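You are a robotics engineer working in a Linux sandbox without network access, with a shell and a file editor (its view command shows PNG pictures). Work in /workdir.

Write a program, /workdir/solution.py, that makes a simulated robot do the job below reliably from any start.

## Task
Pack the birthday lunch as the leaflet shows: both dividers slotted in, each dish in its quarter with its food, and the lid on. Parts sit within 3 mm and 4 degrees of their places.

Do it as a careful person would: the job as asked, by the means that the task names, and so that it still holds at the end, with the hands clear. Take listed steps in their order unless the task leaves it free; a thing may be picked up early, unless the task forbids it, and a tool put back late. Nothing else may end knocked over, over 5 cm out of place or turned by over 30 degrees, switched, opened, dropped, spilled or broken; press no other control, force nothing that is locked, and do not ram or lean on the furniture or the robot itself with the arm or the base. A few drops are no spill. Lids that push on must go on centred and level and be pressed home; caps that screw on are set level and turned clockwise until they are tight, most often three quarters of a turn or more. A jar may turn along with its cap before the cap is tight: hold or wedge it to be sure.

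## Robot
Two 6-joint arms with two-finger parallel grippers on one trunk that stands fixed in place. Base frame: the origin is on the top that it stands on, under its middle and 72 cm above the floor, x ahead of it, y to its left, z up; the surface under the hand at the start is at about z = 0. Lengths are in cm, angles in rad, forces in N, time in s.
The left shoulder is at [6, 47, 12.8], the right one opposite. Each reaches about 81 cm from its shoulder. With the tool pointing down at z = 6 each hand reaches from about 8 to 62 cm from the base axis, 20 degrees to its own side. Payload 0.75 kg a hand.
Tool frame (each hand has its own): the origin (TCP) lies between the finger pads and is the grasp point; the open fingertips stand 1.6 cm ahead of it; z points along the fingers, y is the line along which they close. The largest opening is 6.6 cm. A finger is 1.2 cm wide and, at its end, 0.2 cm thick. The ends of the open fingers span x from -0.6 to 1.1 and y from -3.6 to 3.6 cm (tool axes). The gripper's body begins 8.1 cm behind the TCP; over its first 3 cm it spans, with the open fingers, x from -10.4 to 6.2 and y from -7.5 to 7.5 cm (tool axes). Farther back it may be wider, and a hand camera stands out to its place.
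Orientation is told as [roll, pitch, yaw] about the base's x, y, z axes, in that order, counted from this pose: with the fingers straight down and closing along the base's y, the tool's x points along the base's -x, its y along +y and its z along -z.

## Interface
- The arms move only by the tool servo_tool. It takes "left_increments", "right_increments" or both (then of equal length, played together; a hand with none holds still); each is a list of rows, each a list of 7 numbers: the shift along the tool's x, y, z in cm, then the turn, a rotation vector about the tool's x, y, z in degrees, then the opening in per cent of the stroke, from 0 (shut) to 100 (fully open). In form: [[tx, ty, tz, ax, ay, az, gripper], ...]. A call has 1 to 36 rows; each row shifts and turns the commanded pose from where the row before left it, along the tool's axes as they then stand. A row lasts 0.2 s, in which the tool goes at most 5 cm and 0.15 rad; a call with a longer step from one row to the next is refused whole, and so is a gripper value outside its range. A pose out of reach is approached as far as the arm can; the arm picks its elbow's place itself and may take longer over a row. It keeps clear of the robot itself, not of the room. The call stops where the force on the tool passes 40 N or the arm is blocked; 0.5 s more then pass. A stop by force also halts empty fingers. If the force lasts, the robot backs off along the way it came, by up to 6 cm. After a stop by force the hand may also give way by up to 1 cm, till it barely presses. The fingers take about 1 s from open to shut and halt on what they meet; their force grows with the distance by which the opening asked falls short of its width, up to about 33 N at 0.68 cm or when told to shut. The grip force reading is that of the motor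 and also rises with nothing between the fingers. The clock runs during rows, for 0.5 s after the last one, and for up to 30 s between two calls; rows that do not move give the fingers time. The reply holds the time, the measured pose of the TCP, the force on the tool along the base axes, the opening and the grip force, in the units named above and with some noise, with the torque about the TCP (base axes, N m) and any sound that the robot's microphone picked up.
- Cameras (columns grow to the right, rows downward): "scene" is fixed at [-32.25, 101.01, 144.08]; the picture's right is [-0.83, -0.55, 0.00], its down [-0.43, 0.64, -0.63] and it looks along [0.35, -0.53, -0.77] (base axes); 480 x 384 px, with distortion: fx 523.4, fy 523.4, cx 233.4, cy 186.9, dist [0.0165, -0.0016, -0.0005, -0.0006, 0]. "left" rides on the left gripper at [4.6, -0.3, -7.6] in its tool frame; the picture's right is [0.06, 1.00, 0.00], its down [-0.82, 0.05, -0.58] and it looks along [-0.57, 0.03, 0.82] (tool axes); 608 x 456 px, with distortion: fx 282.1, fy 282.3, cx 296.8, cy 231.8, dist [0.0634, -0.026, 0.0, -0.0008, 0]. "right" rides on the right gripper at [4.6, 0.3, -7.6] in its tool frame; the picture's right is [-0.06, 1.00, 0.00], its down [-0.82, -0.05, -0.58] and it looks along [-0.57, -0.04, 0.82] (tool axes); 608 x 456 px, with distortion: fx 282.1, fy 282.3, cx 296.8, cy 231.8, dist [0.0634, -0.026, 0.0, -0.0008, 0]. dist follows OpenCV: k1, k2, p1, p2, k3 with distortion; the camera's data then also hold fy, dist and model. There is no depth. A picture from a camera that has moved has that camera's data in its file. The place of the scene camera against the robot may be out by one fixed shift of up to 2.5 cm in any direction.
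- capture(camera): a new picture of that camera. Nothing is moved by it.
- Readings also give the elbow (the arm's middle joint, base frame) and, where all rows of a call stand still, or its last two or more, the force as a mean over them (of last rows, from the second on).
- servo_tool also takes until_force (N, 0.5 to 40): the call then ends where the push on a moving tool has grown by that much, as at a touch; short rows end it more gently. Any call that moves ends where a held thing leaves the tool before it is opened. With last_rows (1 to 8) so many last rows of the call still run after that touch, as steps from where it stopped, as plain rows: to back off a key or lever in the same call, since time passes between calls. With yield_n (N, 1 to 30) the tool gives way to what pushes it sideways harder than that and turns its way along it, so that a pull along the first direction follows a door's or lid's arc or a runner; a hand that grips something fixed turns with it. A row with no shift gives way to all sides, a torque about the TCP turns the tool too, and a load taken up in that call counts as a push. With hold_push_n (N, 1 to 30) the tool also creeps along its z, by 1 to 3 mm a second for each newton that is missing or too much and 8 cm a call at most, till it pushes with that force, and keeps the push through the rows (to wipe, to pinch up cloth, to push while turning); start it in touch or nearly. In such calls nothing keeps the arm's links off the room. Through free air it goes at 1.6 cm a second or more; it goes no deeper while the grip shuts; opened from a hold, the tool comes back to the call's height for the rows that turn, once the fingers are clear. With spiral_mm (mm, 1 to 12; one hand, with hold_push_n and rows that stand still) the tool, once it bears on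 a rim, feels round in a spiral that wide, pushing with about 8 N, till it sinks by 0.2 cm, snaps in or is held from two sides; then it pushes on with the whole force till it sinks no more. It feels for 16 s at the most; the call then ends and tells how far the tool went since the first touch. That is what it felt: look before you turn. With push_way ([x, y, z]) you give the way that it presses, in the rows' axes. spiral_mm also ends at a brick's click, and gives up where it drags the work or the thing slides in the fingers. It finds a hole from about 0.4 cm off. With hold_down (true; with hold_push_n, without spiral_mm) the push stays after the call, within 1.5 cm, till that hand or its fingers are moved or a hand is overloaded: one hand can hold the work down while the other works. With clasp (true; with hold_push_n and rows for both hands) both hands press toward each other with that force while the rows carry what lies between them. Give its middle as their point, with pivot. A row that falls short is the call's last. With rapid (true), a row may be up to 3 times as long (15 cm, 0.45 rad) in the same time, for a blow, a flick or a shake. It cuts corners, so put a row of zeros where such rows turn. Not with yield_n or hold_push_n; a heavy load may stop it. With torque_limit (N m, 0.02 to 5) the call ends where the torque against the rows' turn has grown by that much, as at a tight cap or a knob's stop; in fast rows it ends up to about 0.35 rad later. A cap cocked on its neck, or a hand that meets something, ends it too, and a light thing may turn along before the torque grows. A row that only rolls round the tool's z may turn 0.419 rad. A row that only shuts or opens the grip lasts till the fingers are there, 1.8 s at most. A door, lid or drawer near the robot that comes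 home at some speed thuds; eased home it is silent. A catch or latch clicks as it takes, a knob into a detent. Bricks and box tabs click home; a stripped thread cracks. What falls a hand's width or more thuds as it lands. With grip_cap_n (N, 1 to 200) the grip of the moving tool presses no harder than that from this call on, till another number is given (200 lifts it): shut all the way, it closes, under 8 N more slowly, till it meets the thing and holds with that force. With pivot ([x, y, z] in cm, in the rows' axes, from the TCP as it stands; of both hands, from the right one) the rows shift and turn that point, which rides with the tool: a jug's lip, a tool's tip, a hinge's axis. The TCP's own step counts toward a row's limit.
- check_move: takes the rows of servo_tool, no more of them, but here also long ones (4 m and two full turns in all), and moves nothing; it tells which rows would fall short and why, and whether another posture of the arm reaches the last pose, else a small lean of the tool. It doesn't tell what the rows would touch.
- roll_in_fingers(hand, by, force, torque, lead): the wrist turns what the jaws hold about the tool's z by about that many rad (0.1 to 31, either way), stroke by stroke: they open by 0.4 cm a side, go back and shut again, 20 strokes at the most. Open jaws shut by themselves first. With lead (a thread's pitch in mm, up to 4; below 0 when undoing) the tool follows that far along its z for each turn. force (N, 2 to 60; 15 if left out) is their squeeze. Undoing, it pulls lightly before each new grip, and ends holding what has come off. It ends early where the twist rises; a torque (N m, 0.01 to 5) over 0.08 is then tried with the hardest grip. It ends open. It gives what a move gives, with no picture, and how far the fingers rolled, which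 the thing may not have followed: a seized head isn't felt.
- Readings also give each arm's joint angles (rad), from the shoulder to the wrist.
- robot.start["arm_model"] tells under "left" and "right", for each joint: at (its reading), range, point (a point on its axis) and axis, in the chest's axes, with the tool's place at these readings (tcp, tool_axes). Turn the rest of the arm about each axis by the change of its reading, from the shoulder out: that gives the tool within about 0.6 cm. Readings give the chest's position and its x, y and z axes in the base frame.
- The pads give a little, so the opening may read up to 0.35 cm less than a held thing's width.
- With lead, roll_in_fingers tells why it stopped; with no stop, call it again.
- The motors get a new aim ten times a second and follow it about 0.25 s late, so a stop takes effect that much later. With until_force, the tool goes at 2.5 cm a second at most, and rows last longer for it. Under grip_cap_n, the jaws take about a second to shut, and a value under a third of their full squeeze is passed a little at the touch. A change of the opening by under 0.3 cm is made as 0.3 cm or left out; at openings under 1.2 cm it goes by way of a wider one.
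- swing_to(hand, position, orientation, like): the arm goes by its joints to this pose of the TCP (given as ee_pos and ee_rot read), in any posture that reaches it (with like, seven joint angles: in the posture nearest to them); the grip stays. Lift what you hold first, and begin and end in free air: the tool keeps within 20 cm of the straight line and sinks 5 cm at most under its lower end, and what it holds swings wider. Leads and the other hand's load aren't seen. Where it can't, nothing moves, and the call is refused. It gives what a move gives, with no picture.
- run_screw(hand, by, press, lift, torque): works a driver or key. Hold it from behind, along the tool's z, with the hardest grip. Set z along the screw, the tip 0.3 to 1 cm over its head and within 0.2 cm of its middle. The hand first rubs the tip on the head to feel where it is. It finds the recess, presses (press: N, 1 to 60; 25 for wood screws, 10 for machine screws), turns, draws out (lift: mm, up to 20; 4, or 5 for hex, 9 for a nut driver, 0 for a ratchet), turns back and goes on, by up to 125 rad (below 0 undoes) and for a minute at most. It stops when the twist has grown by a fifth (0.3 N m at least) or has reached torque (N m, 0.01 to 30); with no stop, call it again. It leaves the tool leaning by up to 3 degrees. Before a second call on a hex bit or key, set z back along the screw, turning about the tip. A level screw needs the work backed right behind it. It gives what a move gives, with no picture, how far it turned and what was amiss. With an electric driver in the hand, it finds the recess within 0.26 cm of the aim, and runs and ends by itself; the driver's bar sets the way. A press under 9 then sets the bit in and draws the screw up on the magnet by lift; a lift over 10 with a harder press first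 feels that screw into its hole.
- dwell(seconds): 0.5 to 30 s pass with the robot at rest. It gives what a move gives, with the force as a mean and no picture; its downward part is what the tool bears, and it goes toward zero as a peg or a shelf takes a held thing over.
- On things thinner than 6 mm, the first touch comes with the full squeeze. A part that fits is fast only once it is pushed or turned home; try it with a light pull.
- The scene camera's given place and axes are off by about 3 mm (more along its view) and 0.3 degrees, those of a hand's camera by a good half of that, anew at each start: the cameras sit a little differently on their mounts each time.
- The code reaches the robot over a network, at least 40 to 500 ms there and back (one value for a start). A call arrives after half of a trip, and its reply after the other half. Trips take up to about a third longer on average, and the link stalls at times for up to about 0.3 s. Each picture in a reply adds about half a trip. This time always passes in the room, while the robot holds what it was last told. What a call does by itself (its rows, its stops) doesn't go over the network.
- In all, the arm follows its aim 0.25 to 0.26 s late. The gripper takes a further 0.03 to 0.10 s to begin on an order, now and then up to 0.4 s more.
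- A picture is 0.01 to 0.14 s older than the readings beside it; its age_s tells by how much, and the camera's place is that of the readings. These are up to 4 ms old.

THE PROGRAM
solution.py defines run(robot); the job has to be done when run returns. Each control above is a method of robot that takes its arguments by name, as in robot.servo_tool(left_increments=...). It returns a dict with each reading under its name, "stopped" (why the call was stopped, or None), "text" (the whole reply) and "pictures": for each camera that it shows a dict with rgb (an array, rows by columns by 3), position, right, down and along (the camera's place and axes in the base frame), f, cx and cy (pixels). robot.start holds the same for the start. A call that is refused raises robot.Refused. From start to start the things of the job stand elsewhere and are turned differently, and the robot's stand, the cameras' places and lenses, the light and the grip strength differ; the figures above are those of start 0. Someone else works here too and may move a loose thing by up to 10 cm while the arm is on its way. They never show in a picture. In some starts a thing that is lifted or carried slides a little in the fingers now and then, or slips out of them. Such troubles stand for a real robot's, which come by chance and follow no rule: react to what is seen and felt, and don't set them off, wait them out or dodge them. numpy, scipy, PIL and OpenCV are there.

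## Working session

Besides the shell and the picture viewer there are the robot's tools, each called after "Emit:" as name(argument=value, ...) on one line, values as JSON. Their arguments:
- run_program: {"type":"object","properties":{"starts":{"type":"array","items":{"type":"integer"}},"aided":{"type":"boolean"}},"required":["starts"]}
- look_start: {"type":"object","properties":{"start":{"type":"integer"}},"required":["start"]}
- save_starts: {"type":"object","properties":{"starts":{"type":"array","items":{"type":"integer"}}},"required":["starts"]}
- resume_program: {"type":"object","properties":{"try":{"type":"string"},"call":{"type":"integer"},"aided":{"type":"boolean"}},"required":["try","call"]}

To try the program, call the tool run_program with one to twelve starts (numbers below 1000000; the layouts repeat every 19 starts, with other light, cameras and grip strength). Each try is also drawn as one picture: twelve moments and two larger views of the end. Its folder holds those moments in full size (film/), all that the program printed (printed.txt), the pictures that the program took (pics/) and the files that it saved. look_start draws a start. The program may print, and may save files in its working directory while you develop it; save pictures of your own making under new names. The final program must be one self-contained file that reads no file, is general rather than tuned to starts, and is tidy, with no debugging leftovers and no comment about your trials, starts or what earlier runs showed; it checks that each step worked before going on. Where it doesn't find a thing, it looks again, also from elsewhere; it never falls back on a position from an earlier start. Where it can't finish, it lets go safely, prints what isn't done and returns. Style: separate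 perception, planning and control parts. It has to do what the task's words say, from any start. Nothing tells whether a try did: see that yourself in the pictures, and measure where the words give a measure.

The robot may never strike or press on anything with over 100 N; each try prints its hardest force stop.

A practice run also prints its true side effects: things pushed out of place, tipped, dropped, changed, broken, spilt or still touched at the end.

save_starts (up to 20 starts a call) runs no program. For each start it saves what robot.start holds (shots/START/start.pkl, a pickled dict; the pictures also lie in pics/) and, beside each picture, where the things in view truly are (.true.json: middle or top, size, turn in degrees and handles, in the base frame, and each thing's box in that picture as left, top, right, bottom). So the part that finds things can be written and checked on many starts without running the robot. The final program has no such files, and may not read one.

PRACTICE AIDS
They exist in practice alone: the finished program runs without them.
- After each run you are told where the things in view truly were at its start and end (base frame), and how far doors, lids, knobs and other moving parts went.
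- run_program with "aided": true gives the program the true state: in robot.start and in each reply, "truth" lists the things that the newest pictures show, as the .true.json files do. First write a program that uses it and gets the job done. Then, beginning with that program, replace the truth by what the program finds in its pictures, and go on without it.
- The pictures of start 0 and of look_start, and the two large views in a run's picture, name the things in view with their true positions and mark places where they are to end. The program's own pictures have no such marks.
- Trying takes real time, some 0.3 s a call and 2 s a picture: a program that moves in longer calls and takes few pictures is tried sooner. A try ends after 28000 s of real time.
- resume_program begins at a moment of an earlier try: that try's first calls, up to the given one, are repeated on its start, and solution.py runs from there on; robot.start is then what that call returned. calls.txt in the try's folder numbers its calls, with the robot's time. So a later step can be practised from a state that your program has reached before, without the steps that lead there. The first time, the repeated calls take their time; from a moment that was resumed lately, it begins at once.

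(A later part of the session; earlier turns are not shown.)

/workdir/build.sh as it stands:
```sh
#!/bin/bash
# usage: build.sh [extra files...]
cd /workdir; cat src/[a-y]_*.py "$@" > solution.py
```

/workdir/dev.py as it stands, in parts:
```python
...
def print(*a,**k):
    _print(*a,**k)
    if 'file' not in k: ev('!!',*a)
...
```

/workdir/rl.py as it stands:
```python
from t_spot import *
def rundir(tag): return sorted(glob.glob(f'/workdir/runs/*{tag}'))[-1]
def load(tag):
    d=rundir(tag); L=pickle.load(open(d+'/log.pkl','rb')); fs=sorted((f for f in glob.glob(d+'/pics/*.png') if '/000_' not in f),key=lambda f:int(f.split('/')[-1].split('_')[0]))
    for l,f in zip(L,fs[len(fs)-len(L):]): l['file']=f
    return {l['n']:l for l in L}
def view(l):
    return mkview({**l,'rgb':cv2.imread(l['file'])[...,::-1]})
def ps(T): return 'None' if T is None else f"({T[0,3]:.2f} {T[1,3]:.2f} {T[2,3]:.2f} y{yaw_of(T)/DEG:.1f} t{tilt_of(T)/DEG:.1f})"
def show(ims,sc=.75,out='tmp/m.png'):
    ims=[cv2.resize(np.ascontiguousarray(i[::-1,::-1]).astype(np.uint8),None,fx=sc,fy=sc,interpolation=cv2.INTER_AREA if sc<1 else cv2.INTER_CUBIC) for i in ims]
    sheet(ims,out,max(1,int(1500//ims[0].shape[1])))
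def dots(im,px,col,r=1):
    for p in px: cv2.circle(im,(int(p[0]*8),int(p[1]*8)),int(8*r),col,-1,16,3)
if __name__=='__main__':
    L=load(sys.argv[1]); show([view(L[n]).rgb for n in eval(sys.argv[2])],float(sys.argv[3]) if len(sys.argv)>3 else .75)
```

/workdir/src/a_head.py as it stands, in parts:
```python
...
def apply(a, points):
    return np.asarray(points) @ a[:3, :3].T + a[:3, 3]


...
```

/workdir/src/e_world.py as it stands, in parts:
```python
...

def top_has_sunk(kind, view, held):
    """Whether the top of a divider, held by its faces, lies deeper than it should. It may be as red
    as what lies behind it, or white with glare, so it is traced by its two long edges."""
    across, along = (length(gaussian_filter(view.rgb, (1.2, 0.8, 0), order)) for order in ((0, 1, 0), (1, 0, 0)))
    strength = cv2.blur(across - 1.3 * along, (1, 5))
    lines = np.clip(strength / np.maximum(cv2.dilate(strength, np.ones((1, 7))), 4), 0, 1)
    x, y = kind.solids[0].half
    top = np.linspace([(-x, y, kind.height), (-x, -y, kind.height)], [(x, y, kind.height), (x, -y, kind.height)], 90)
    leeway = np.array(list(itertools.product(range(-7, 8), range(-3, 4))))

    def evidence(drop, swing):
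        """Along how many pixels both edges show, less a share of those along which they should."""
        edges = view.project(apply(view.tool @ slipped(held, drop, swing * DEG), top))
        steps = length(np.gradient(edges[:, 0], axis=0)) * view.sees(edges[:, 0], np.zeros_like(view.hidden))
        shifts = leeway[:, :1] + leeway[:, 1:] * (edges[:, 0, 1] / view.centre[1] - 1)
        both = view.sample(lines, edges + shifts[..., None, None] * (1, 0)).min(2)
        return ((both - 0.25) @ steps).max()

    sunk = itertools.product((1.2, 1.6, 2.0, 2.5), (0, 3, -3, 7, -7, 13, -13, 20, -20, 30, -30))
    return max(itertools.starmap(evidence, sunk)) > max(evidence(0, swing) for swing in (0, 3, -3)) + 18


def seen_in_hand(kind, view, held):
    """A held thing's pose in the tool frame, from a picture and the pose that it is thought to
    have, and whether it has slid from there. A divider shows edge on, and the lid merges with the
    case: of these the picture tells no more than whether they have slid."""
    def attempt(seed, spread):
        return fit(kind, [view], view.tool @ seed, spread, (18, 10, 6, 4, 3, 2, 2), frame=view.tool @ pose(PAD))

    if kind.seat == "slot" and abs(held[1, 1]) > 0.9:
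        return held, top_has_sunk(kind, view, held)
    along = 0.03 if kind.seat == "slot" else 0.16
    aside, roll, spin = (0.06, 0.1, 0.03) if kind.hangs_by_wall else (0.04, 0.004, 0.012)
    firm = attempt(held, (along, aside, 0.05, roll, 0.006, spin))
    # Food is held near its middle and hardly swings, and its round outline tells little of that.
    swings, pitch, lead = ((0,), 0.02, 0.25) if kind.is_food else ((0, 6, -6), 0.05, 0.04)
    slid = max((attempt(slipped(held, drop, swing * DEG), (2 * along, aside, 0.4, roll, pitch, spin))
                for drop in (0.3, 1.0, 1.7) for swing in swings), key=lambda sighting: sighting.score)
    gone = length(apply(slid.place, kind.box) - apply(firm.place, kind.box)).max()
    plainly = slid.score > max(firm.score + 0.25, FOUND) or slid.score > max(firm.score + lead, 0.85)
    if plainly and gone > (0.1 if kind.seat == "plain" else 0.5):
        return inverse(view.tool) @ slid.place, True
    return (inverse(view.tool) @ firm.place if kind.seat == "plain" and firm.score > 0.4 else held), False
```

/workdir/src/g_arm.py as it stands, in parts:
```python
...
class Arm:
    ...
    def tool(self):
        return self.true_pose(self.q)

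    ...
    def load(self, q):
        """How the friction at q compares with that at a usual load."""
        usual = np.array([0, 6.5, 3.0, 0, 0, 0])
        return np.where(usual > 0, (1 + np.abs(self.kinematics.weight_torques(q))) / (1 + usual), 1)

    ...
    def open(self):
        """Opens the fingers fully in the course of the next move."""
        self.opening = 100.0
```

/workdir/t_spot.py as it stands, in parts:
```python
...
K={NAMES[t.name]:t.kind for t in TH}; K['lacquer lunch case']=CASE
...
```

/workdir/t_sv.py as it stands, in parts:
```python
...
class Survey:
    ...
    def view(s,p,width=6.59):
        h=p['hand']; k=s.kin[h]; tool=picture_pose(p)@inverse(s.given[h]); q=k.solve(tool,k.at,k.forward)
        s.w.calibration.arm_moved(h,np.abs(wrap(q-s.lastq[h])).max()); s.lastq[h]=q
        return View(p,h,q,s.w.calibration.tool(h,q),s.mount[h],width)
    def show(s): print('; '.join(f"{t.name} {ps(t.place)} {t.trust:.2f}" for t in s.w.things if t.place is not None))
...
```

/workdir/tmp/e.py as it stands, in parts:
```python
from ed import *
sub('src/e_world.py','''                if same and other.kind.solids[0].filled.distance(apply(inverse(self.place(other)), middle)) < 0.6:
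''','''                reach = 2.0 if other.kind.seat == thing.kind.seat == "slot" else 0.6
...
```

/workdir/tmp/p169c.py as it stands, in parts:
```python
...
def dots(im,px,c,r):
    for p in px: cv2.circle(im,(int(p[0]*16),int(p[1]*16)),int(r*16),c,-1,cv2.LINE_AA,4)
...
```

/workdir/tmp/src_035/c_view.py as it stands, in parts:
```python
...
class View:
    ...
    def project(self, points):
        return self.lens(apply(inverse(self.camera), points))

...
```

```bash
cd /workdir && cat > tmp/c14.py <<'E'
from t_in import *
import os
src=open('src/e_world.py').read(); a=src.index('def top_has_sunk'); b=src.index('def seen_in_hand')
code=src[a:b].replace('def top_has_sunk','def ths'); i=code.index('    sunk = itertools'); exec(code[:i]+'    return evidence\n')
ims=[]
for tag,ns in (('049_start153',(108,111,124,155)),('049_start162',(51,)),('049_start68',(140,145))):
    L=load(tag)
    for n in ns:
        l=L[n]; v=view(l); k=K[l['load']]; f=ths(k,v,l['held']); t=[t for t in l['truth'] if t['name']==l['load']][0]
        dz=t['centre'][2]-apply(v.tool@l['held'],k.middle)[2]
        print(tag,n,round(dz,2),t['tilt'],[ (d,)+max((round(f(d,s)),s) for s in (0,3,-3,7,-7,13,-13,20,-20)) for d in (0,.4,.8,1.2,1.6,2,2.5)],round(f(0,0)))
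        im=v.rgb.astype(np.uint8).copy(); h=k.solids[0].half
        for s in(1,-1): dots(im,v.project(apply(v.tool@l['held'],[(x,s*h[1],4) for x in np.linspace(-h[0],h[0],40)])),(0,255,255),.7)
        ims.append(im[:,230:380].copy())
show(ims,1.4)
E
./py tmp/c14.py
```

```text
049_start153 108 -0.13 0 [(0, 176, -3), (0.4, 172, 0), (0.8, 139, -7), (1.2, 97, -7), (1.6, 61, -3), (2, 44, 20), (2.5, 44, 13)] 155
049_start153 111 -0.4 9 [(0, 116, -7), (0.4, 164, -7), (0.8, 139, -7), (1.2, 99, 7), (1.6, 68, 13), (2, 43, 13), (2.5, 14, 20)] 79
049_start153 124 -0.46 7 [(0, 128, -13), (0.4, 161, -7), (0.8, 125, -3), (1.2, 96, 3), (1.6, 68, 7), (2, 45, 13), (2.5, 20, 20)] 106
049_start153 155 -2.43 2 [(0, 51, -20), (0.4, 76, -13), (0.8, 85, -7), (1.2, 113, 0), (1.6, 131, 3), (2, 150, 0), (2.5, 163, 3)] -1
049_start162 51 -1.84 5 [(0, 16, 13), (0.4, 35, 13), (0.8, 56, 0), (1.2, 108, 0), (1.6, 193, 3), (2, 199, 3), (2.5, 163, 13)] -32
049_start68 140 -0.22 2 [(0, 165, 0), (0.4, 164, 3), (0.8, 145, -3), (1.2, 120, -13), (1.6, 87, -20), (2, 47, -20), (2.5, 25, -20)] 165
049_start68 145 -0.13 6 [(0, 202, 3), (0.4, 159, -3), (0.8, 140, -7), (1.2, 98, -13), (1.6, 83, -20), (2, 60, -20), (2.5, 37, 20)] 187
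```

View /workdir/tmp/m.png

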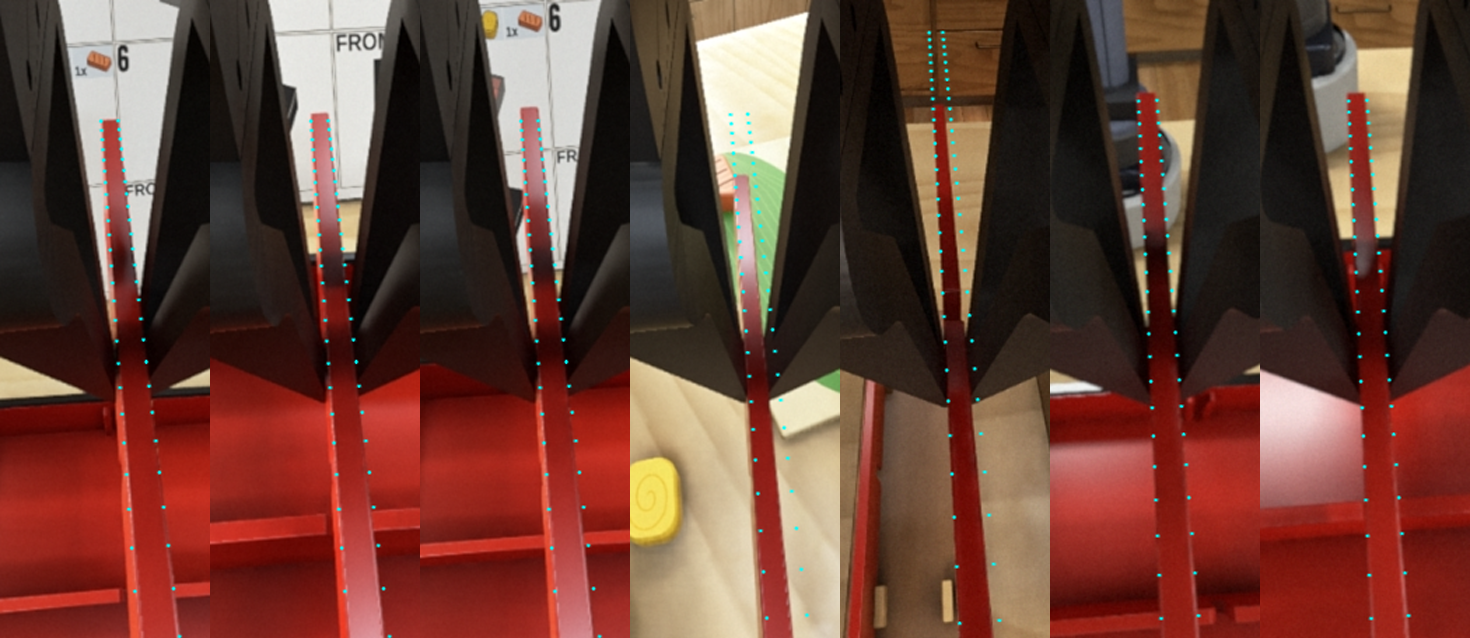

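```bash
cd /workdir && ./build.sh && ./py -c "import solution" && rm -f events.txt; awk 'length>120' solution.py; wc -l solution.py; cp solution.py tmp/solution_050.py; grep -n "open(\|pickle\|truth" solution.py; diff tmp/solution_045.py solution.py | grep -c '^[<>]'; sed -n '/^def slipped/,/^def silhouette/p' solution.py
```

```text
2291 solution.py
1823:    def open(self):
1912:        self.arm.open()
2038:            taker.open()
86
def slipped(held, drop, swing):
    """A held thing's pose in the tool frame, after it has sunk and swung between the pads."""
    return pose(PAD + drop * UP, turn((0, swing, 0))) @ pose(-PAD) @ held


def top_has_sunk(kind, view, held):
    """Whether the top of a divider, held by its faces, lies deeper than it should. It may be as red
    as what lies behind it, or white with glare, so it is traced by its two long edges."""
    across, along = (length(gaussian_filter(view.rgb, (1.2, 0.8, 0), order)) for order in ((0, 1, 0), (1, 0, 0)))
    strength = cv2.blur(across - 1.3 * along, (1, 5))
    lines = np.clip(strength / np.maximum(cv2.dilate(strength, np.ones((1, 7))), 4), 0, 1)
    x, y = kind.solids[0].half
    top = np.linspace([(-x, y, kind.height), (-x, -y, kind.height)], [(x, y, kind.height), (x, -y, kind.height)], 90)
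    leeway = np.array(list(itertools.product(range(-7, 8), range(-3, 4))))

    def evidence(drop, swing):
        """Along how many pixels both edges show, less a share of those along which they should."""
        edges = view.project(apply(view.tool @ slipped(held, drop, swing * DEG), top))
        steps = length(np.gradient(edges[:, 0], axis=0)) * view.sees(edges[:, 0], np.zeros_like(view.hidden))
        shifts = leeway[:, :1] + leeway[:, 1:] * (edges[:, 0, 1] / view.centre[1] - 1)
        both = view.sample(lines, edges + shifts[..., None, None] * (1, 0)).min(2)
        return ((both - 0.25) @ steps).max()

    sunk = itertools.product((1.2, 1.6, 2.0, 2.5), (0, 3, -3, 7, -7, 13, -13, 20, -20, 30, -30))
    return max(itertools.starmap(evidence, sunk)) > max(evidence(0, swing) for swing in (0, 3, -3)) + 18


def seen_in_hand(kind, view, held):
    """A held thing's pose in the tool frame, from a picture and the pose that it is thought to
    have, and whether it has slid from there. A divider shows edge on, and the lid merges with the
    case: of these the picture tells no more than whether they have slid."""
    def attempt(seed, spread):
        return fit(kind, [view], view.tool @ seed, spread, (18, 10, 6, 4, 3, 2, 2), frame=view.tool @ pose(PAD))

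    if kind.seat == "slot" and abs(held[1, 1]) > 0.9:
        return held, top_has_sunk(kind, view, held)
    along = 0.03 if kind.seat == "slot" else 0.16
    aside, roll, spin = (0.06, 0.1, 0.03) if kind.hangs_by_wall else (0.04, 0.004, 0.012)
    firm = attempt(held, (along, aside, 0.05, roll, 0.006, spin))
    # Food is held near its middle and hardly swings, and its round outline tells little of that.
    swings, pitch, lead = ((0,), 0.02, 0.25) if kind.is_food else ((0, 6, -6), 0.05, 0.04)
    slid = max((attempt(slipped(held, drop, swing * DEG), (2 * along, aside, 0.4, roll, pitch, spin))
                for drop in (0.3, 1.0, 1.7) for swing in swings), key=lambda sighting: sighting.score)
    gone = length(apply(slid.place, kind.box) - apply(firm.place, kind.box)).max()
    plainly = slid.score > max(firm.score + 0.25, FOUND) or slid.score > max(firm.score + lead, 0.85)
    if plainly and gone > (0.1 if kind.seat == "plain" else 0.5):
        return inverse(view.tool) @ slid.place, True
    return (inverse(view.tool) @ firm.place if kind.seat == "plain" and firm.score > 0.4 else held), False


# =====================================================================================
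# Planning
# =====================================================================================

class Kinematics:
    """The six joints of one arm, as the robot describes them."""

    def __init__(self, model, chest):
        self.used = [i for i, axis in enumerate(model["axis"]) if any(axis)]
        self.at = np.array(model["at"])[self.used]
        self.limits = np.array(model["range"])[self.used]
        self.axes = unit(np.array(model["axis"])[self.used])
        self.points = np.array(model["point"])[self.used] + chest
        axes = Rotation.from_matrix(np.array(model["tool_axes"]).T).as_matrix()
        self.tool = pose(np.array(model["tcp"]) + chest, axes)
        self.shoulder = self.points[1]
        self.wrist_back = length(self.tool[:3, 3] - self.points[4])
        self.upper_arm = length(self.points[2] - self.points[1])
        self.forearm = length(self.points[4] - self.points[2])

    def chain(self, q):
        """The tool's pose, and the joints' axes and points."""
        link, axes, points = np.eye(4), np.zeros((6, 3)), np.zeros((6, 3))
        for j in range(6):
            axes[j], points[j] = link[:3, :3] @ self.axes[j], apply(link, self.points[j])
            spin = turn(self.axes[j] * (q[j] - self.at[j]))
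            link = link @ pose(self.points[j] - spin @ self.points[j], spin)
        return link @ self.tool, axes, points

    def forward(self, q):
        return self.chain(q)[0]

    def jacobian(self, q):
        tool, axes, points = self.chain(q)
        return np.vstack([np.cross(axes, tool[:3, 3] - points).T, axes.T])

    def weight_torques(self, q):
        """Rough torques (N m) of the arm's own weight about its joints."""
        tool, axes, points = self.chain(q)
        masses = np.array([0, 0.8, 0.32, 0.41, 0, 0.8])
        middles = (points + np.vstack([points[1:], tool[:3, 3]])) / 2
        levers = [masses[j:] @ (middles[j:] - points[j]) for j in range(6)]
        return (np.cross(levers, -0.0981 * UP) * axes).sum(1)

    def solve(self, target, q, forward):
        """Joint angles near q that bring the tool to the target."""
        q = np.array(q, float)
        for _ in range(30):
            error = step_between(forward(q), target)
            if length(error[:3]) < 2e-3 and length(error[3:]) < 5e-5:
                return q
            change = np.linalg.lstsq(self.jacobian(q), error, rcond=1e-5)[0]
            q += change * min(1, 0.4 / np.abs(change).max())
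        raise Trouble("a pose is out of reach")

    def line(self, q, target, speed, forward):
        """Joint angles along a straight line to the target, speed cm apart. The hand turns about
        the vertical, the way round that its wrist allows."""
        start = forward(q)
        short_way = wrap(np.arctan2(target[1, 1], target[0, 1]) - np.arctan2(start[1, 1], start[0, 1]))
        step = step_between(start, pose(target[:3, 3], turn(-short_way * UP) @ target[:3, :3]))
        for spin in (short_way, short_way - np.copysign(2 * np.pi, short_way)):
            count = int(max(length(step[:3]) / speed, (length(step[3:]) + abs(spin)) / 0.135)) + 1
            joints = [q]
            for share in np.arange(1, count + 1) / count:
                between = nudged(nudged(start, step * share), np.r_[0, 0, 0, 0, 0, spin * share])
                joints.append(self.solve(between, joints[-1], forward))
            if self.can_follow(np.array(joints)):
                return np.array(joints[1:])
        raise Trouble("a move would take a joint past its limit")

    def lift(self, q, target, speed, forward):
        """Joint angles that raise the tool to a target, or else as high by the shoulder alone."""
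        with suppress(Trouble):
            return self.line(q, target, speed, forward)
        rise = target[2, 3] - forward(q)[2, 3]
        return q + np.outer(np.linspace(0, rise, int(rise / speed) + 2)[1:], np.eye(6)[1] / self.jacobian(q)[2, 1])

    def bow(self, q, target, speed, forward, up, out):
        """Joint angles that lead evenly to the target's usual posture, but for a bow up and out."""
        change = wrap(self.solve(target, self.at, forward)) - q
        count = int(np.max((np.abs(change) + 3 * up) * (60, 50, 50, 30, 30, 30)) / speed) + 2
        share = np.linspace(0, 1, count + 1)
        joints = q + np.outer(share, change) + np.outer(np.sin(np.pi * share), (-out, -up, 0, 0, up / 2, 0))
        if not self.can_follow(joints):
            raise Trouble("a move would take a joint past its limit")
        return joints[1:]

    def can_follow(self, joints):
        within = (joints[1:] > self.limits[:, 0] + 0.02) & (joints[1:] < self.limits[:, 1] - 0.02)
        spare = [self.upper_arm + self.forearm - length(self.chain(q)[2][4] - self.shoulder) for q in joints]
        return np.all(within) and np.abs(np.diff(joints, axis=0)).max() < 0.4 and min(spare) > min(0.8, spare[0] - 0.01)

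    def refine(self, q, tool):
        """Read joint angles, made finer by the tool's read pose."""
        weights = np.array([100, 100, 100, 2000, 2000, 2000])
        jacobian = self.jacobian(q) * weights[:, None]
        error = step_between(self.forward(q), tool) * weights
        return q + np.linalg.solve(jacobian.T @ jacobian + 100 ** 2 * np.eye(6), jacobian.T @ error)

    def strain(self, tools):
        """How awkward each of some poses is for the arm; infinite for those it cannot take."""
        wrist = tools[:, :3, 3] - self.wrist_back * tools[:, :3, 2] - self.shoulder
        stretch, radius = length(wrist), length(wrist[:, :2])
        at_wrist = (self.forearm ** 2 + stretch ** 2 - self.upper_arm ** 2) / (2 * self.forearm * stretch)
        slope = np.arctan2(wrist[:, 2], radius) - np.arccos(np.clip(at_wrist, -1, 1))
        forearm = np.c_[unit(wrist[:, :2]) * np.cos(slope)[:, None], np.sin(slope)]
        bend = angle_between(forearm, tools[:, :3, 2])
        hinge = unit(np.cross(forearm, tools[:, :3, 2]))
        twist, roll = angle_between(hinge, unit(np.cross(UP, forearm))), angle_between(hinge, tools[:, :3, 1])
        spare = self.upper_arm + self.forearm - stretch
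        margins = np.array([(spare - 1.3) / 4.5, (radius - 13.5) / 5, (1.9 - twist) / 0.6, (bend - 0.3) / 0.3,
                            (self.limits[4, 1] - 0.12 - bend) / 0.3, (self.limits[5, 1] - 0.2 - roll) / 0.4])
        return np.where(margins.min(0) > 0, 2.5 * (np.maximum(1 - margins, 0) ** 2).sum(0), np.inf)


CRUISE = CASE_HEIGHT + 1.7
FULL_OPENING = 6.6
SIDES = {"left": 1, "right": -1}

# Points on the outside of one finger (with the jaws shut) and of the hand's body.
FINGER_POINTS = np.array([(x, y, FINGERTIP - h) for h in np.r_[0:4:0.3, 4.4:8:0.8] for x, y in (
    (-0.2 - 0.353 * h, 0.09 * h), (-0.2 - 0.353 * h, min(0.15 + 0.39 * h, 2.8)), (0.33, min(0.25 + 0.4 * h, 2.8)),
    (0.85 + 0.21 * h, min(0.32 + 0.4 * h, 2.8)), (0.85 + 0.21 * h, 0.09 * h))])
BODY_POINTS = np.array([(x, y, z) for z in (-8.1, -12.0) for xs, ys in (
    (np.linspace(-10.4, 6.2, 8), (-3, 3)), ((-3, 3), (-7.5, -5, 5, 7.5))) for x in xs for y in ys])

# Directions in the tool frame along which a camera sees past the fingers.
ONE_SIGHT = np.array([[-0.25, 0, 1]])
STEREO_SIGHTS = np.array([[-0.14, -0.2, 1], [-0.36, 0.2, 1]])

# Points of the table to search over, and spots where a thing may be put down on its way.
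# Both are given for the left side, and hold mirrored for the right.
LOOKOUTS = ((14, 14), (29, 12), (34, 36), (42, 14), (22, 34), (22, 58), (40, 56), (8, 26))
RELAY_SPOTS = ((11.5, 0), (11.5, 5), (11.5, 10), (11.5, 18), (9, 9), (18, 0), (25, 0), (32, 0), (37, 0),
               (18, 7), (25, 7), (35, 6), (9, 13))
RELAY_COST = 5.0

# Where the hands meet to pass a thing on, and attitudes to choose from for that.
MEETING = np.array([24.0, 0.0, 20.0])
ATTITUDES = Rotation.random(1500, random_state=0).as_matrix()
PASSING_GAP = 1.3


def hand_points(tools, openings):
    """Points on the fingers and the body, for each of some poses and openings."""
    finger = FINGER_POINTS + np.multiply.outer(np.broadcast_to(openings, len(tools)), (0, 0.5, 0))[:, None]
    points = np.hstack([finger, finger * (1, -1, 1), np.tile(BODY_POINTS, (len(tools), 1, 1))])
    return points @ tools[:, :3, :3].transpose(0, 2, 1) + tools[:, None, :3, 3]


def way_out(tools):
    """The most upward direction in which open fingers slide off what is between them."""
    return unit(UP - tools[..., 2, 1, None] * tools[..., :3, 1])


def hands_crowding(first, second):
    """The cost of two hands, given by their points, being so near each other."""
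    margins = np.where(np.arange(len(first)) < 2 * len(FINGER_POINTS), 0.25, 2.0)
    gap = (cdist(first, second) - margins - margins[:, None]).min()
    return 16 * max(0.7 - gap, 0) ** 2 if gap > 0 else np.inf


@cache
def holds_of(kind):
    """The ways to hold a kind of thing: the tool's poses in its frame, their widths and costs."""
    pitches = [0] + [way * pitch * DEG for pitch in (6, 12, 18, 25, 35, 45, 55, 70, 90) for way in (1, -1)]
    ways = []
    for grip, flip, pitch in itertools.product(kind.grips, (np.pi / 2, -np.pi / 2), pitches):
        axes = turn(grip.lean * np.cross(UP, heading(grip.closing))) @ hand_axes(grip.closing + flip, pitch)
        ways.append((pose(grip.point, axes) @ pose(-PAD), grip.width, grip.cost))
    return [np.array(column) for column in zip(*ways)]


@dataclass
class Leg:
    """One carry of a thing."""
    hand: str
    hold: np.ndarray   # the tool's pose in the thing's frame
    width: float
    end: np.ndarray    # where the thing is set down: in the case's frame if that is its goal
    to_goal: bool
    cost: float
    then: "Leg" = None   # the other hand's leg, if that takes the thing over in the air


class Planner:
    """Chooses hands, holds, viewpoints and ways through the air."""

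    def __init__(self, world):
        self.world, self.kinematics = world, world.calibration.kinematics

    # ---- ways

    @staticmethod
    def parking(hand):
        return pose((27, 44 * SIDES[hand], 16), hand_axes(0))

    @staticmethod
    def aloft(tool, load=()):
        """The pose, raised till the hand and the points of its load pass over everything."""
        lowest = apply(tool, np.vstack([FINGER_POINTS, BODY_POINTS, *load]))[:, 2].min()
        return raised(tool, max(CRUISE - lowest, 0))

    def crossing(self, hand, q, target, load=()):
        """Joint angles that take the tool to the target through free air: in a straight line,
        else joint by joint, in a bow that leads up or away from the trunk."""
        arm, forward = self.kinematics[hand], partial(self.world.calibration.tool, hand)
        speed = 3.0 if len(load) else 4.5
        ways = [partial(arm.line, q, target, speed, forward)]
        ways += [partial(arm.bow, q, target, speed, forward, up, out) for out in (0, 0.4) for up in (0.1, 0.25, 0.45)]
        for way in ways:
            with suppress(Trouble):
                joints = way()
                points = np.array([apply(forward(row), np.vstack([FINGER_POINTS[:5], BODY_POINTS, *load]))
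                                   for row in (q, *joints)])
                gaps = np.minimum(self.world.clearance(points), points[..., 2] - CRUISE + 1.5).min(1)
                if gaps.min() > min(0.5, gaps[0] - 0.2, gaps[-1] - 0.2):
                    return joints
        raise Trouble("there is no free way to a pose")

    # ---- viewpoints

    def viewpoints(self, hand, camera, point, distance, sights, yaw, along=None):
        """Tool poses from which the camera sees a point along each of the sights, with a yaw near the
< truncated lines 281-786 >
...y([self.world.register(view) for view in views]):
            self.gauge(self.arm.hand, ((0, 21),))
            raise Trouble("the case's rim did not show")
        sighting = seated and self.world.locate_seated(thing, views) or self.world.locate(thing, views)
        if sighting is None:
            thing.not_at += [middle] * (thing.tries > 2)
            if thing.packed is None or thing.tries > 1:
                self.world.note(thing, None, 0.0)
            raise Trouble(f"the {thing.name} is not where it was seen")
        self.world.claim(thing, sighting.place, sighting.score)
        self.world.take_in(views[0], thing)
        if thing.place is None or length(apply(sighting.place, kind.middle) - middle) > 3:
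            raise Trouble(f"the {thing.name} lies elsewhere than it was seen")

    def look_at_load(self):
        """Measures how the load sits in the hand. Returns the picture, with the load left out."""
        view, load = self.arm.look(), self.load
        load.held, slid = seen_in_hand(load.thing.kind, view, load.held)
        load.loose |= slid and load.thing.kind.seat != "plain"
        if load.loose and load.leg.to_goal:
            raise Trouble(f"the {load.thing.name} has slid in the fingers")
        view.hide(apply(view.tool @ load.held, load.thing.kind.box))
        return view

    # ---- taking and letting go

    def take(self, thing, leg):
        arm, opening = self.arm, self.planner.opening(thing, self.world.place(thing), leg)

        def over_it():
            place = self.world.place(thing)
            tool = place @ leg.hold
            depth = np.max((apply(place, thing.kind.box) - apply(tool, PAD)) @ way_out(tool))
            return shifted(tool, (depth + 1.1) * way_out(tool))

        self.travel(over_it())
        view = arm.look()
        if thing.packed is not None and thing.kind.seat != "plug":
            self.world.register(view)
        self.world.confirm(thing, view, 0.6)
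        arm.grip(opening)
        arm.move(self.planner.aloft(over_it()))
        arm.move(over_it(), 2.0)
        arm.settle(over_it(), 0.12, 0.25, tries=5)
        self.world.confirm(thing, arm.look(), 0.08)
        place = self.world.place(thing)
        arm.move(place @ leg.hold, 0.6)
        arm.settle(place @ leg.hold, 0.12, 0.15, tries=4)
        before = arm.tool
        arm.grip(0, thing.kind.squeeze)
        if not arm.holds(leg.width):
            trouble = Trouble(f"the fingers closed on {arm.width} cm instead of the {thing.name}")
            arm.grip(opening)
            raise trouble
        at_touch = min(before, arm.tool, key=lambda tool: tool[2, 3])
        self.load = Load(thing, leg, gripped(inverse(at_touch) @ place, leg.hold), arm.width)
        self.world.note(thing, None, 0.0)
        self.rise()

    def pass_on(self):
        """Lets the other hand take the load over in the air."""
        giver, load, leg = self.arm, self.load, self.load.leg.then
        taker = self.arms[leg.hand]
        self.travel(self.tool_for(load.leg.end))
        place = giver.tool @ load.held
        taker.synchronise()
        try:
            taker.open()
            taker.follow(self.planner.crossing(leg.hand, taker.q, place @ leg.hold @ pose(-8 * UP)), 1)
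            taker.grip(leg.width + 2 * PASSING_GAP)
            taker.move(place @ leg.hold, 1.0)
            taker.settle(place @ leg.hold, 0.15, 0.15, tries=4)
            taker.grip(0, load.thing.kind.squeeze)
            if not taker.holds(leg.width):
                raise Trouble(f"the other hand did not get hold of the {load.thing.name}")
            held = gripped(inverse(taker.tool) @ giver.tool @ load.held, leg.hold)
            self.arm, self.load = taker, Load(load.thing, self.planner.refuge(load.thing, leg), held, taker.width)
        finally:
            self.withdraw(*((giver, load.width) if self.arm is taker else (taker, leg.width)))
        self.travel(self.tool_for(self.load.leg.end))

    def withdraw(self, arm, width):
        """Opens a hand that is at the other one's load, backs it off and parks it."""
        arm.grip(width + 2 * PASSING_GAP)
        arm.move(arm.tool @ pose(-8 * UP), 1.5)
        arm.follow(self.planner.crossing(arm.hand, arm.q, self.planner.parking(arm.hand)), 1)

    def let_go(self):
        """Opens the fingers and takes them away. If a dish is in their way, they open a little higher up."""
        thing, leg, place = self.load.thing, self.load.leg, self.arm.tool @ self.load.resting
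        opening = self.planner.opening(thing, place, replace(leg, hold=inverse(self.load.resting)))
        self.arm.grip(opening)
        for _ in range(3):
            if thing.kind.is_food and self.arm.width < opening - 0.12:
                self.arm.grip(0)
                self.arm.move(raised(self.arm.tool, 0.35), 0.5)
                self.arm.grip(opening)
        self.load, thing.upset = None, False
        self.world.note(thing, place, FOUND)
        self.rise()

    # ---- putting down

    def tool_for(self, place):
        return place @ inverse(self.load.resting)

    def bring(self, place, speed=1.0, **options):
        """Moves the load in a straight line to a pose."""
        return self.arm.move(self.tool_for(place), speed, **options)

    def steady(self, place, **tolerances):
        return self.arm.settle(self.tool_for(place), **tolerances)

    def lower(self, place, speed):
        """Lowers the load onto something. A dish that hangs askew is held lightly, so that it can come level."""
        self.bring(place, speed, **({"grip_cap_n": LIGHT_SQUEEZE} if self.load.thing.kind.hangs_by_wall else {}))

    def press_home(self, place, speed):
        """Lowers the load to a pose till it bears on something, and checks that it got there."""
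        if not self.bring(raised(place, -1.6), speed, until_force=12):
            raise Trouble(f"the {self.load.thing.name} met nothing to bear on")
        self.check_down(place, 0.45)

    def check_down(self, place, allowance):
        if (self.arm.tool @ self.load.resting)[2, 3] > place[2, 3] + allowance:
            raise Trouble(f"the {self.load.thing.name} did not go all the way down")

    def deliver(self):
        """Takes the load to the end of its leg and lets it go."""
        if self.load.leg.then:
            self.look_at_load()
            self.pass_on()
        leg, seat = self.load.leg, self.load.thing.kind.seat
        view = self.look_at_load()
        if not leg.to_goal:
            self.set_aside(leg.end)
        elif seat == "plug":
            self.plug_in(leg.end)
        else:
            self.sight_rim(view)
            self.travel(self.tool_for(self.world.case @ leg.end))
            self.slot_in(leg.end) if seat == "slot" else self.set_in(leg.end)
        self.let_go()

    def sight_rim(self, view):
        """Measures the loaded hand against the case's rim, near the load's goal."""
        for rise in (0, 4, 8):
            over = self.planner.aloft(self.tool_for(self.world.case @ self.load.leg.end), self.load_points())
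            self.travel(self.planner.rim_standpoint(view, over, rise))
            if self.world.register(self.look_at_load()):
                return
        raise Trouble("the case's rim did not show")

    def set_aside(self, place):
        self.travel(self.tool_for(place))
        self.bring(raised(place, 2.2), 1.5)
        self.steady(raised(place, 2.2), aside=0.12, height=0.2, tries=5)
        if self.load.thing.kind.seat == "plain":
            self.lower(raised(place, 0.05), 0.5)
        else:
            self.bring(raised(place, -1.0), 0.4, until_force=12)

    def set_in(self, goal):
        def over(height):
            return raised(self.world.case @ goal, height)

        self.arm.settle(self.planner.aloft(self.tool_for(over(0)), self.load_points()), 0.15, 0.4, tries=3)
        self.bring(over(2.2), 1.5)
        self.world.register(self.look_at_load())
        self.lower(over(0.15), 0.6)
        self.steady(over(0.15), tries=15)
        self.check_down(over(0), 1.6)

    def slot_in(self, goal):
        """Dips one end of a divider into the case, slides that to the wall, levels it, and lowers it
        with a slight sway, so that both ends find their slots."""
        half, end = self.load.thing.kind.solids[0].half[0], np.sign(self.load.held[0, 0])
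        corner = np.array([end * half, 0, 0])

        def dipped(rise, outward, height, aside=0.0):
            tipped = pose(corner + (end * outward, aside, height - CASE_FLOOR), turn((0, end * rise / (2 * half), 0)))
            return self.world.case @ goal @ tipped @ pose(-corner)

        self.bring(dipped(1.4, -0.45, 6.1))
        self.steady(dipped(1.4, -0.45, 6.1), aside=0.15, height=0.2, tries=4)
        if not self.world.register(self.look_at_load()):
            raise Trouble("the case's rim did not show")
        self.bring(dipped(1.4, -0.45, 5.05), 0.5)
        self.steady(dipped(1.4, -0.45, 5.05), aside=0.08, spin=0.4 * DEG, tilt=0.7 * DEG)
        self.world.calibration.loosen_case(0.2, 0.015)
        for step in ((1.4, 0.2, 5.05), (0, 0.2, 5.05)):
            self.bring(dipped(*step), 0.15)
        self.arm.trace([self.tool_for(dipped(0, 0.05, 5.05 - share, 0.25 * np.sin(6 * np.pi * share)))
                        for share in np.linspace(0, 1, 25)])
        self.press_home(self.world.case @ goal, 0.4)

    def plug_in(self, goal):
        """Lowers the lid in small circles, so that its skirt finds the case's mouth."""
        place = self.world.case @ goal
        self.travel(self.tool_for(place))
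        self.look_at_load()
        self.bring(raised(place, 1.2))
        self.steady(raised(place, 1.2), aside=0.1, spin=0.4 * DEG, tilt=0.7 * DEG)
        self.case_in_doubt = True
        self.arm.trace([self.tool_for(shifted(place, 0.3 * np.sin(np.pi * share) ** 0.5 * heading(6 * np.pi * share)
                                              + 0.8 * (1 - share) * UP)) for share in np.linspace(0, 1, 30)])
        self.press_home(place, 0.2)

    # ---- the job

    def is_home(self, thing, leniency):
        """Whether a thing is as near its goal as is aimed for (leniency 0) or as is allowed (1)."""
        aimed_for, allowed = AIMED_FOR[thing.kind.seat], ALLOWED[thing.kind.seat]
        return np.all(self.world.miss(thing) < aimed_for + leniency * (allowed - aimed_for))

    def pack(self, thing, leniency=0.0):
        """Works on a thing till it is seen to be at its goal."""
        for _ in range(MOST_TRIES):
            try:
                self.recover()
                if thing.place is None:
                    self.search(thing)
                self.examine(thing, self.hand_for(thing))
                if self.is_home(thing, max(leniency, np.clip(thing.carries / 2 - 1.5, 0, 1))):
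                    return
                self.carry(thing)
            except SETBACKS as trouble:
                print(f"{thing.name}: {trouble}")
                thing.tries, thing.upset = thing.tries + 1, True
        raise Trouble(f"the {thing.name} could not be put in its place")

    def hand_for(self, thing):
        with suppress(Trouble):
            if thing.packed is None:
                return self.planner.next_leg(thing, self.arm.hand).hand
        return self.arm.hand

    def carry(self, thing):
        leg = self.planner.next_leg(thing, self.arm.hand, 0.7 * thing.tries)
        if leg.hand != self.arm.hand:
            self.examine(thing, leg.hand)
            leg = self.planner.next_leg(thing, self.arm.hand, 0.7 * thing.tries)
            self.use(leg.hand)
        if thing.packed is None:
            thing.origin = thing.place
        if thing.kind.seat == "plug" and thing.packed is not None:
            leg = self.planner.refuge(thing, leg) if thing.carries % 2 == 0 else leg
        elif thing.kind.seat == "plug":
            self.gauge(leg.hand, ((-80, 21), (-100, 18)))
            self.use(leg.hand)
        self.take(thing, leg)
        thing.carries += leg.to_goal
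        self.deliver()

    def recover(self):
        """Frees the hand after a trouble, and finds the case again if it may have moved."""
        if self.load:
            thing, self.case_in_doubt = self.load.thing, True
            self.arm.grip(0, thing.kind.squeeze)
            if self.arm.width < max(self.load.width - 0.8, 0.4 * self.load.width):
                fallen = levelled(thing.kind, self.arm.tool @ self.load.held)
                thing.last, self.load = raised(fallen, LYING_LEVEL - fallen[2, 3]), None
                print(f"The {thing.name} slipped out of the fingers.")
            else:
                self.load.leg, self.load.loose = self.planner.refuge(thing, self.load.leg), thing.kind.seat != "plain"
                self.rise()
                self.deliver()
        self.rise()
        if self.case_in_doubt and self.world.things[-1].packed is None:
            self.gauge(self.arm.hand, ((0, 21),))
            self.case_in_doubt = False

    def work(self):
        """Packs the things in the leaflet's order, and looks them all over before the lid goes on."""
        *contents, cover = self.world.things
        self.get_bearings()
        for thing in contents:
            self.pack(thing)
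        for _ in range(4):
            carries = [thing.carries for thing in contents]
            for thing in contents[2:]:
                self.pack(thing, 0.5)
            if carries == [thing.carries for thing in contents]:
                break
        self.pack(cover)

    def finish(self):
        """Lets go of what is held, and takes the hand clear."""
        with suppress(*SETBACKS):
            self.recover()
        with suppress(*SETBACKS):
            if self.load:
                self.arm.move(raised(self.arm.tool, -self.arm.tool[2, 3]), 0.5, until_force=6)
                self.let_go()
            self.travel(self.planner.parking(self.arm.hand))

    def report(self):
        """Prints how far each thing was last seen from its place, and what is not done."""
        packed = [(thing, self.world.miss(thing)) for thing in self.world.things if thing.packed is not None]
        print("Off their places:", ", ".join(f"{thing.name} {10 * miss[0]:.1f} mm {miss[2] / DEG:.1f} deg"
                                             for thing, miss in packed))
        left = [thing.name for thing in self.world.things if not self.is_home(thing, 1.0)]
        print(f"Not done: {', '.join(left)}." if left else "The lunch is packed.")


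def gripped(held, hold):
    """A thing's pose in the tool frame once the closing fingers have centred and squared it."""
    squared = Rotation.align_vectors([(0, 1, 0)], [held[:3, :3] @ hold[:3, 1]])[0].as_matrix()
    held = pose(PAD, squared) @ pose(-PAD) @ held
    return shifted(held, (0, -apply(held @ hold, PAD)[1], 0))


def run(robot):
    packer = Packer(robot)
    try:
        packer.work()
    except SETBACKS as trouble:
        print(f"Stopped: {trouble}.")
    finally:
        packer.finish()
    packer.report()
```

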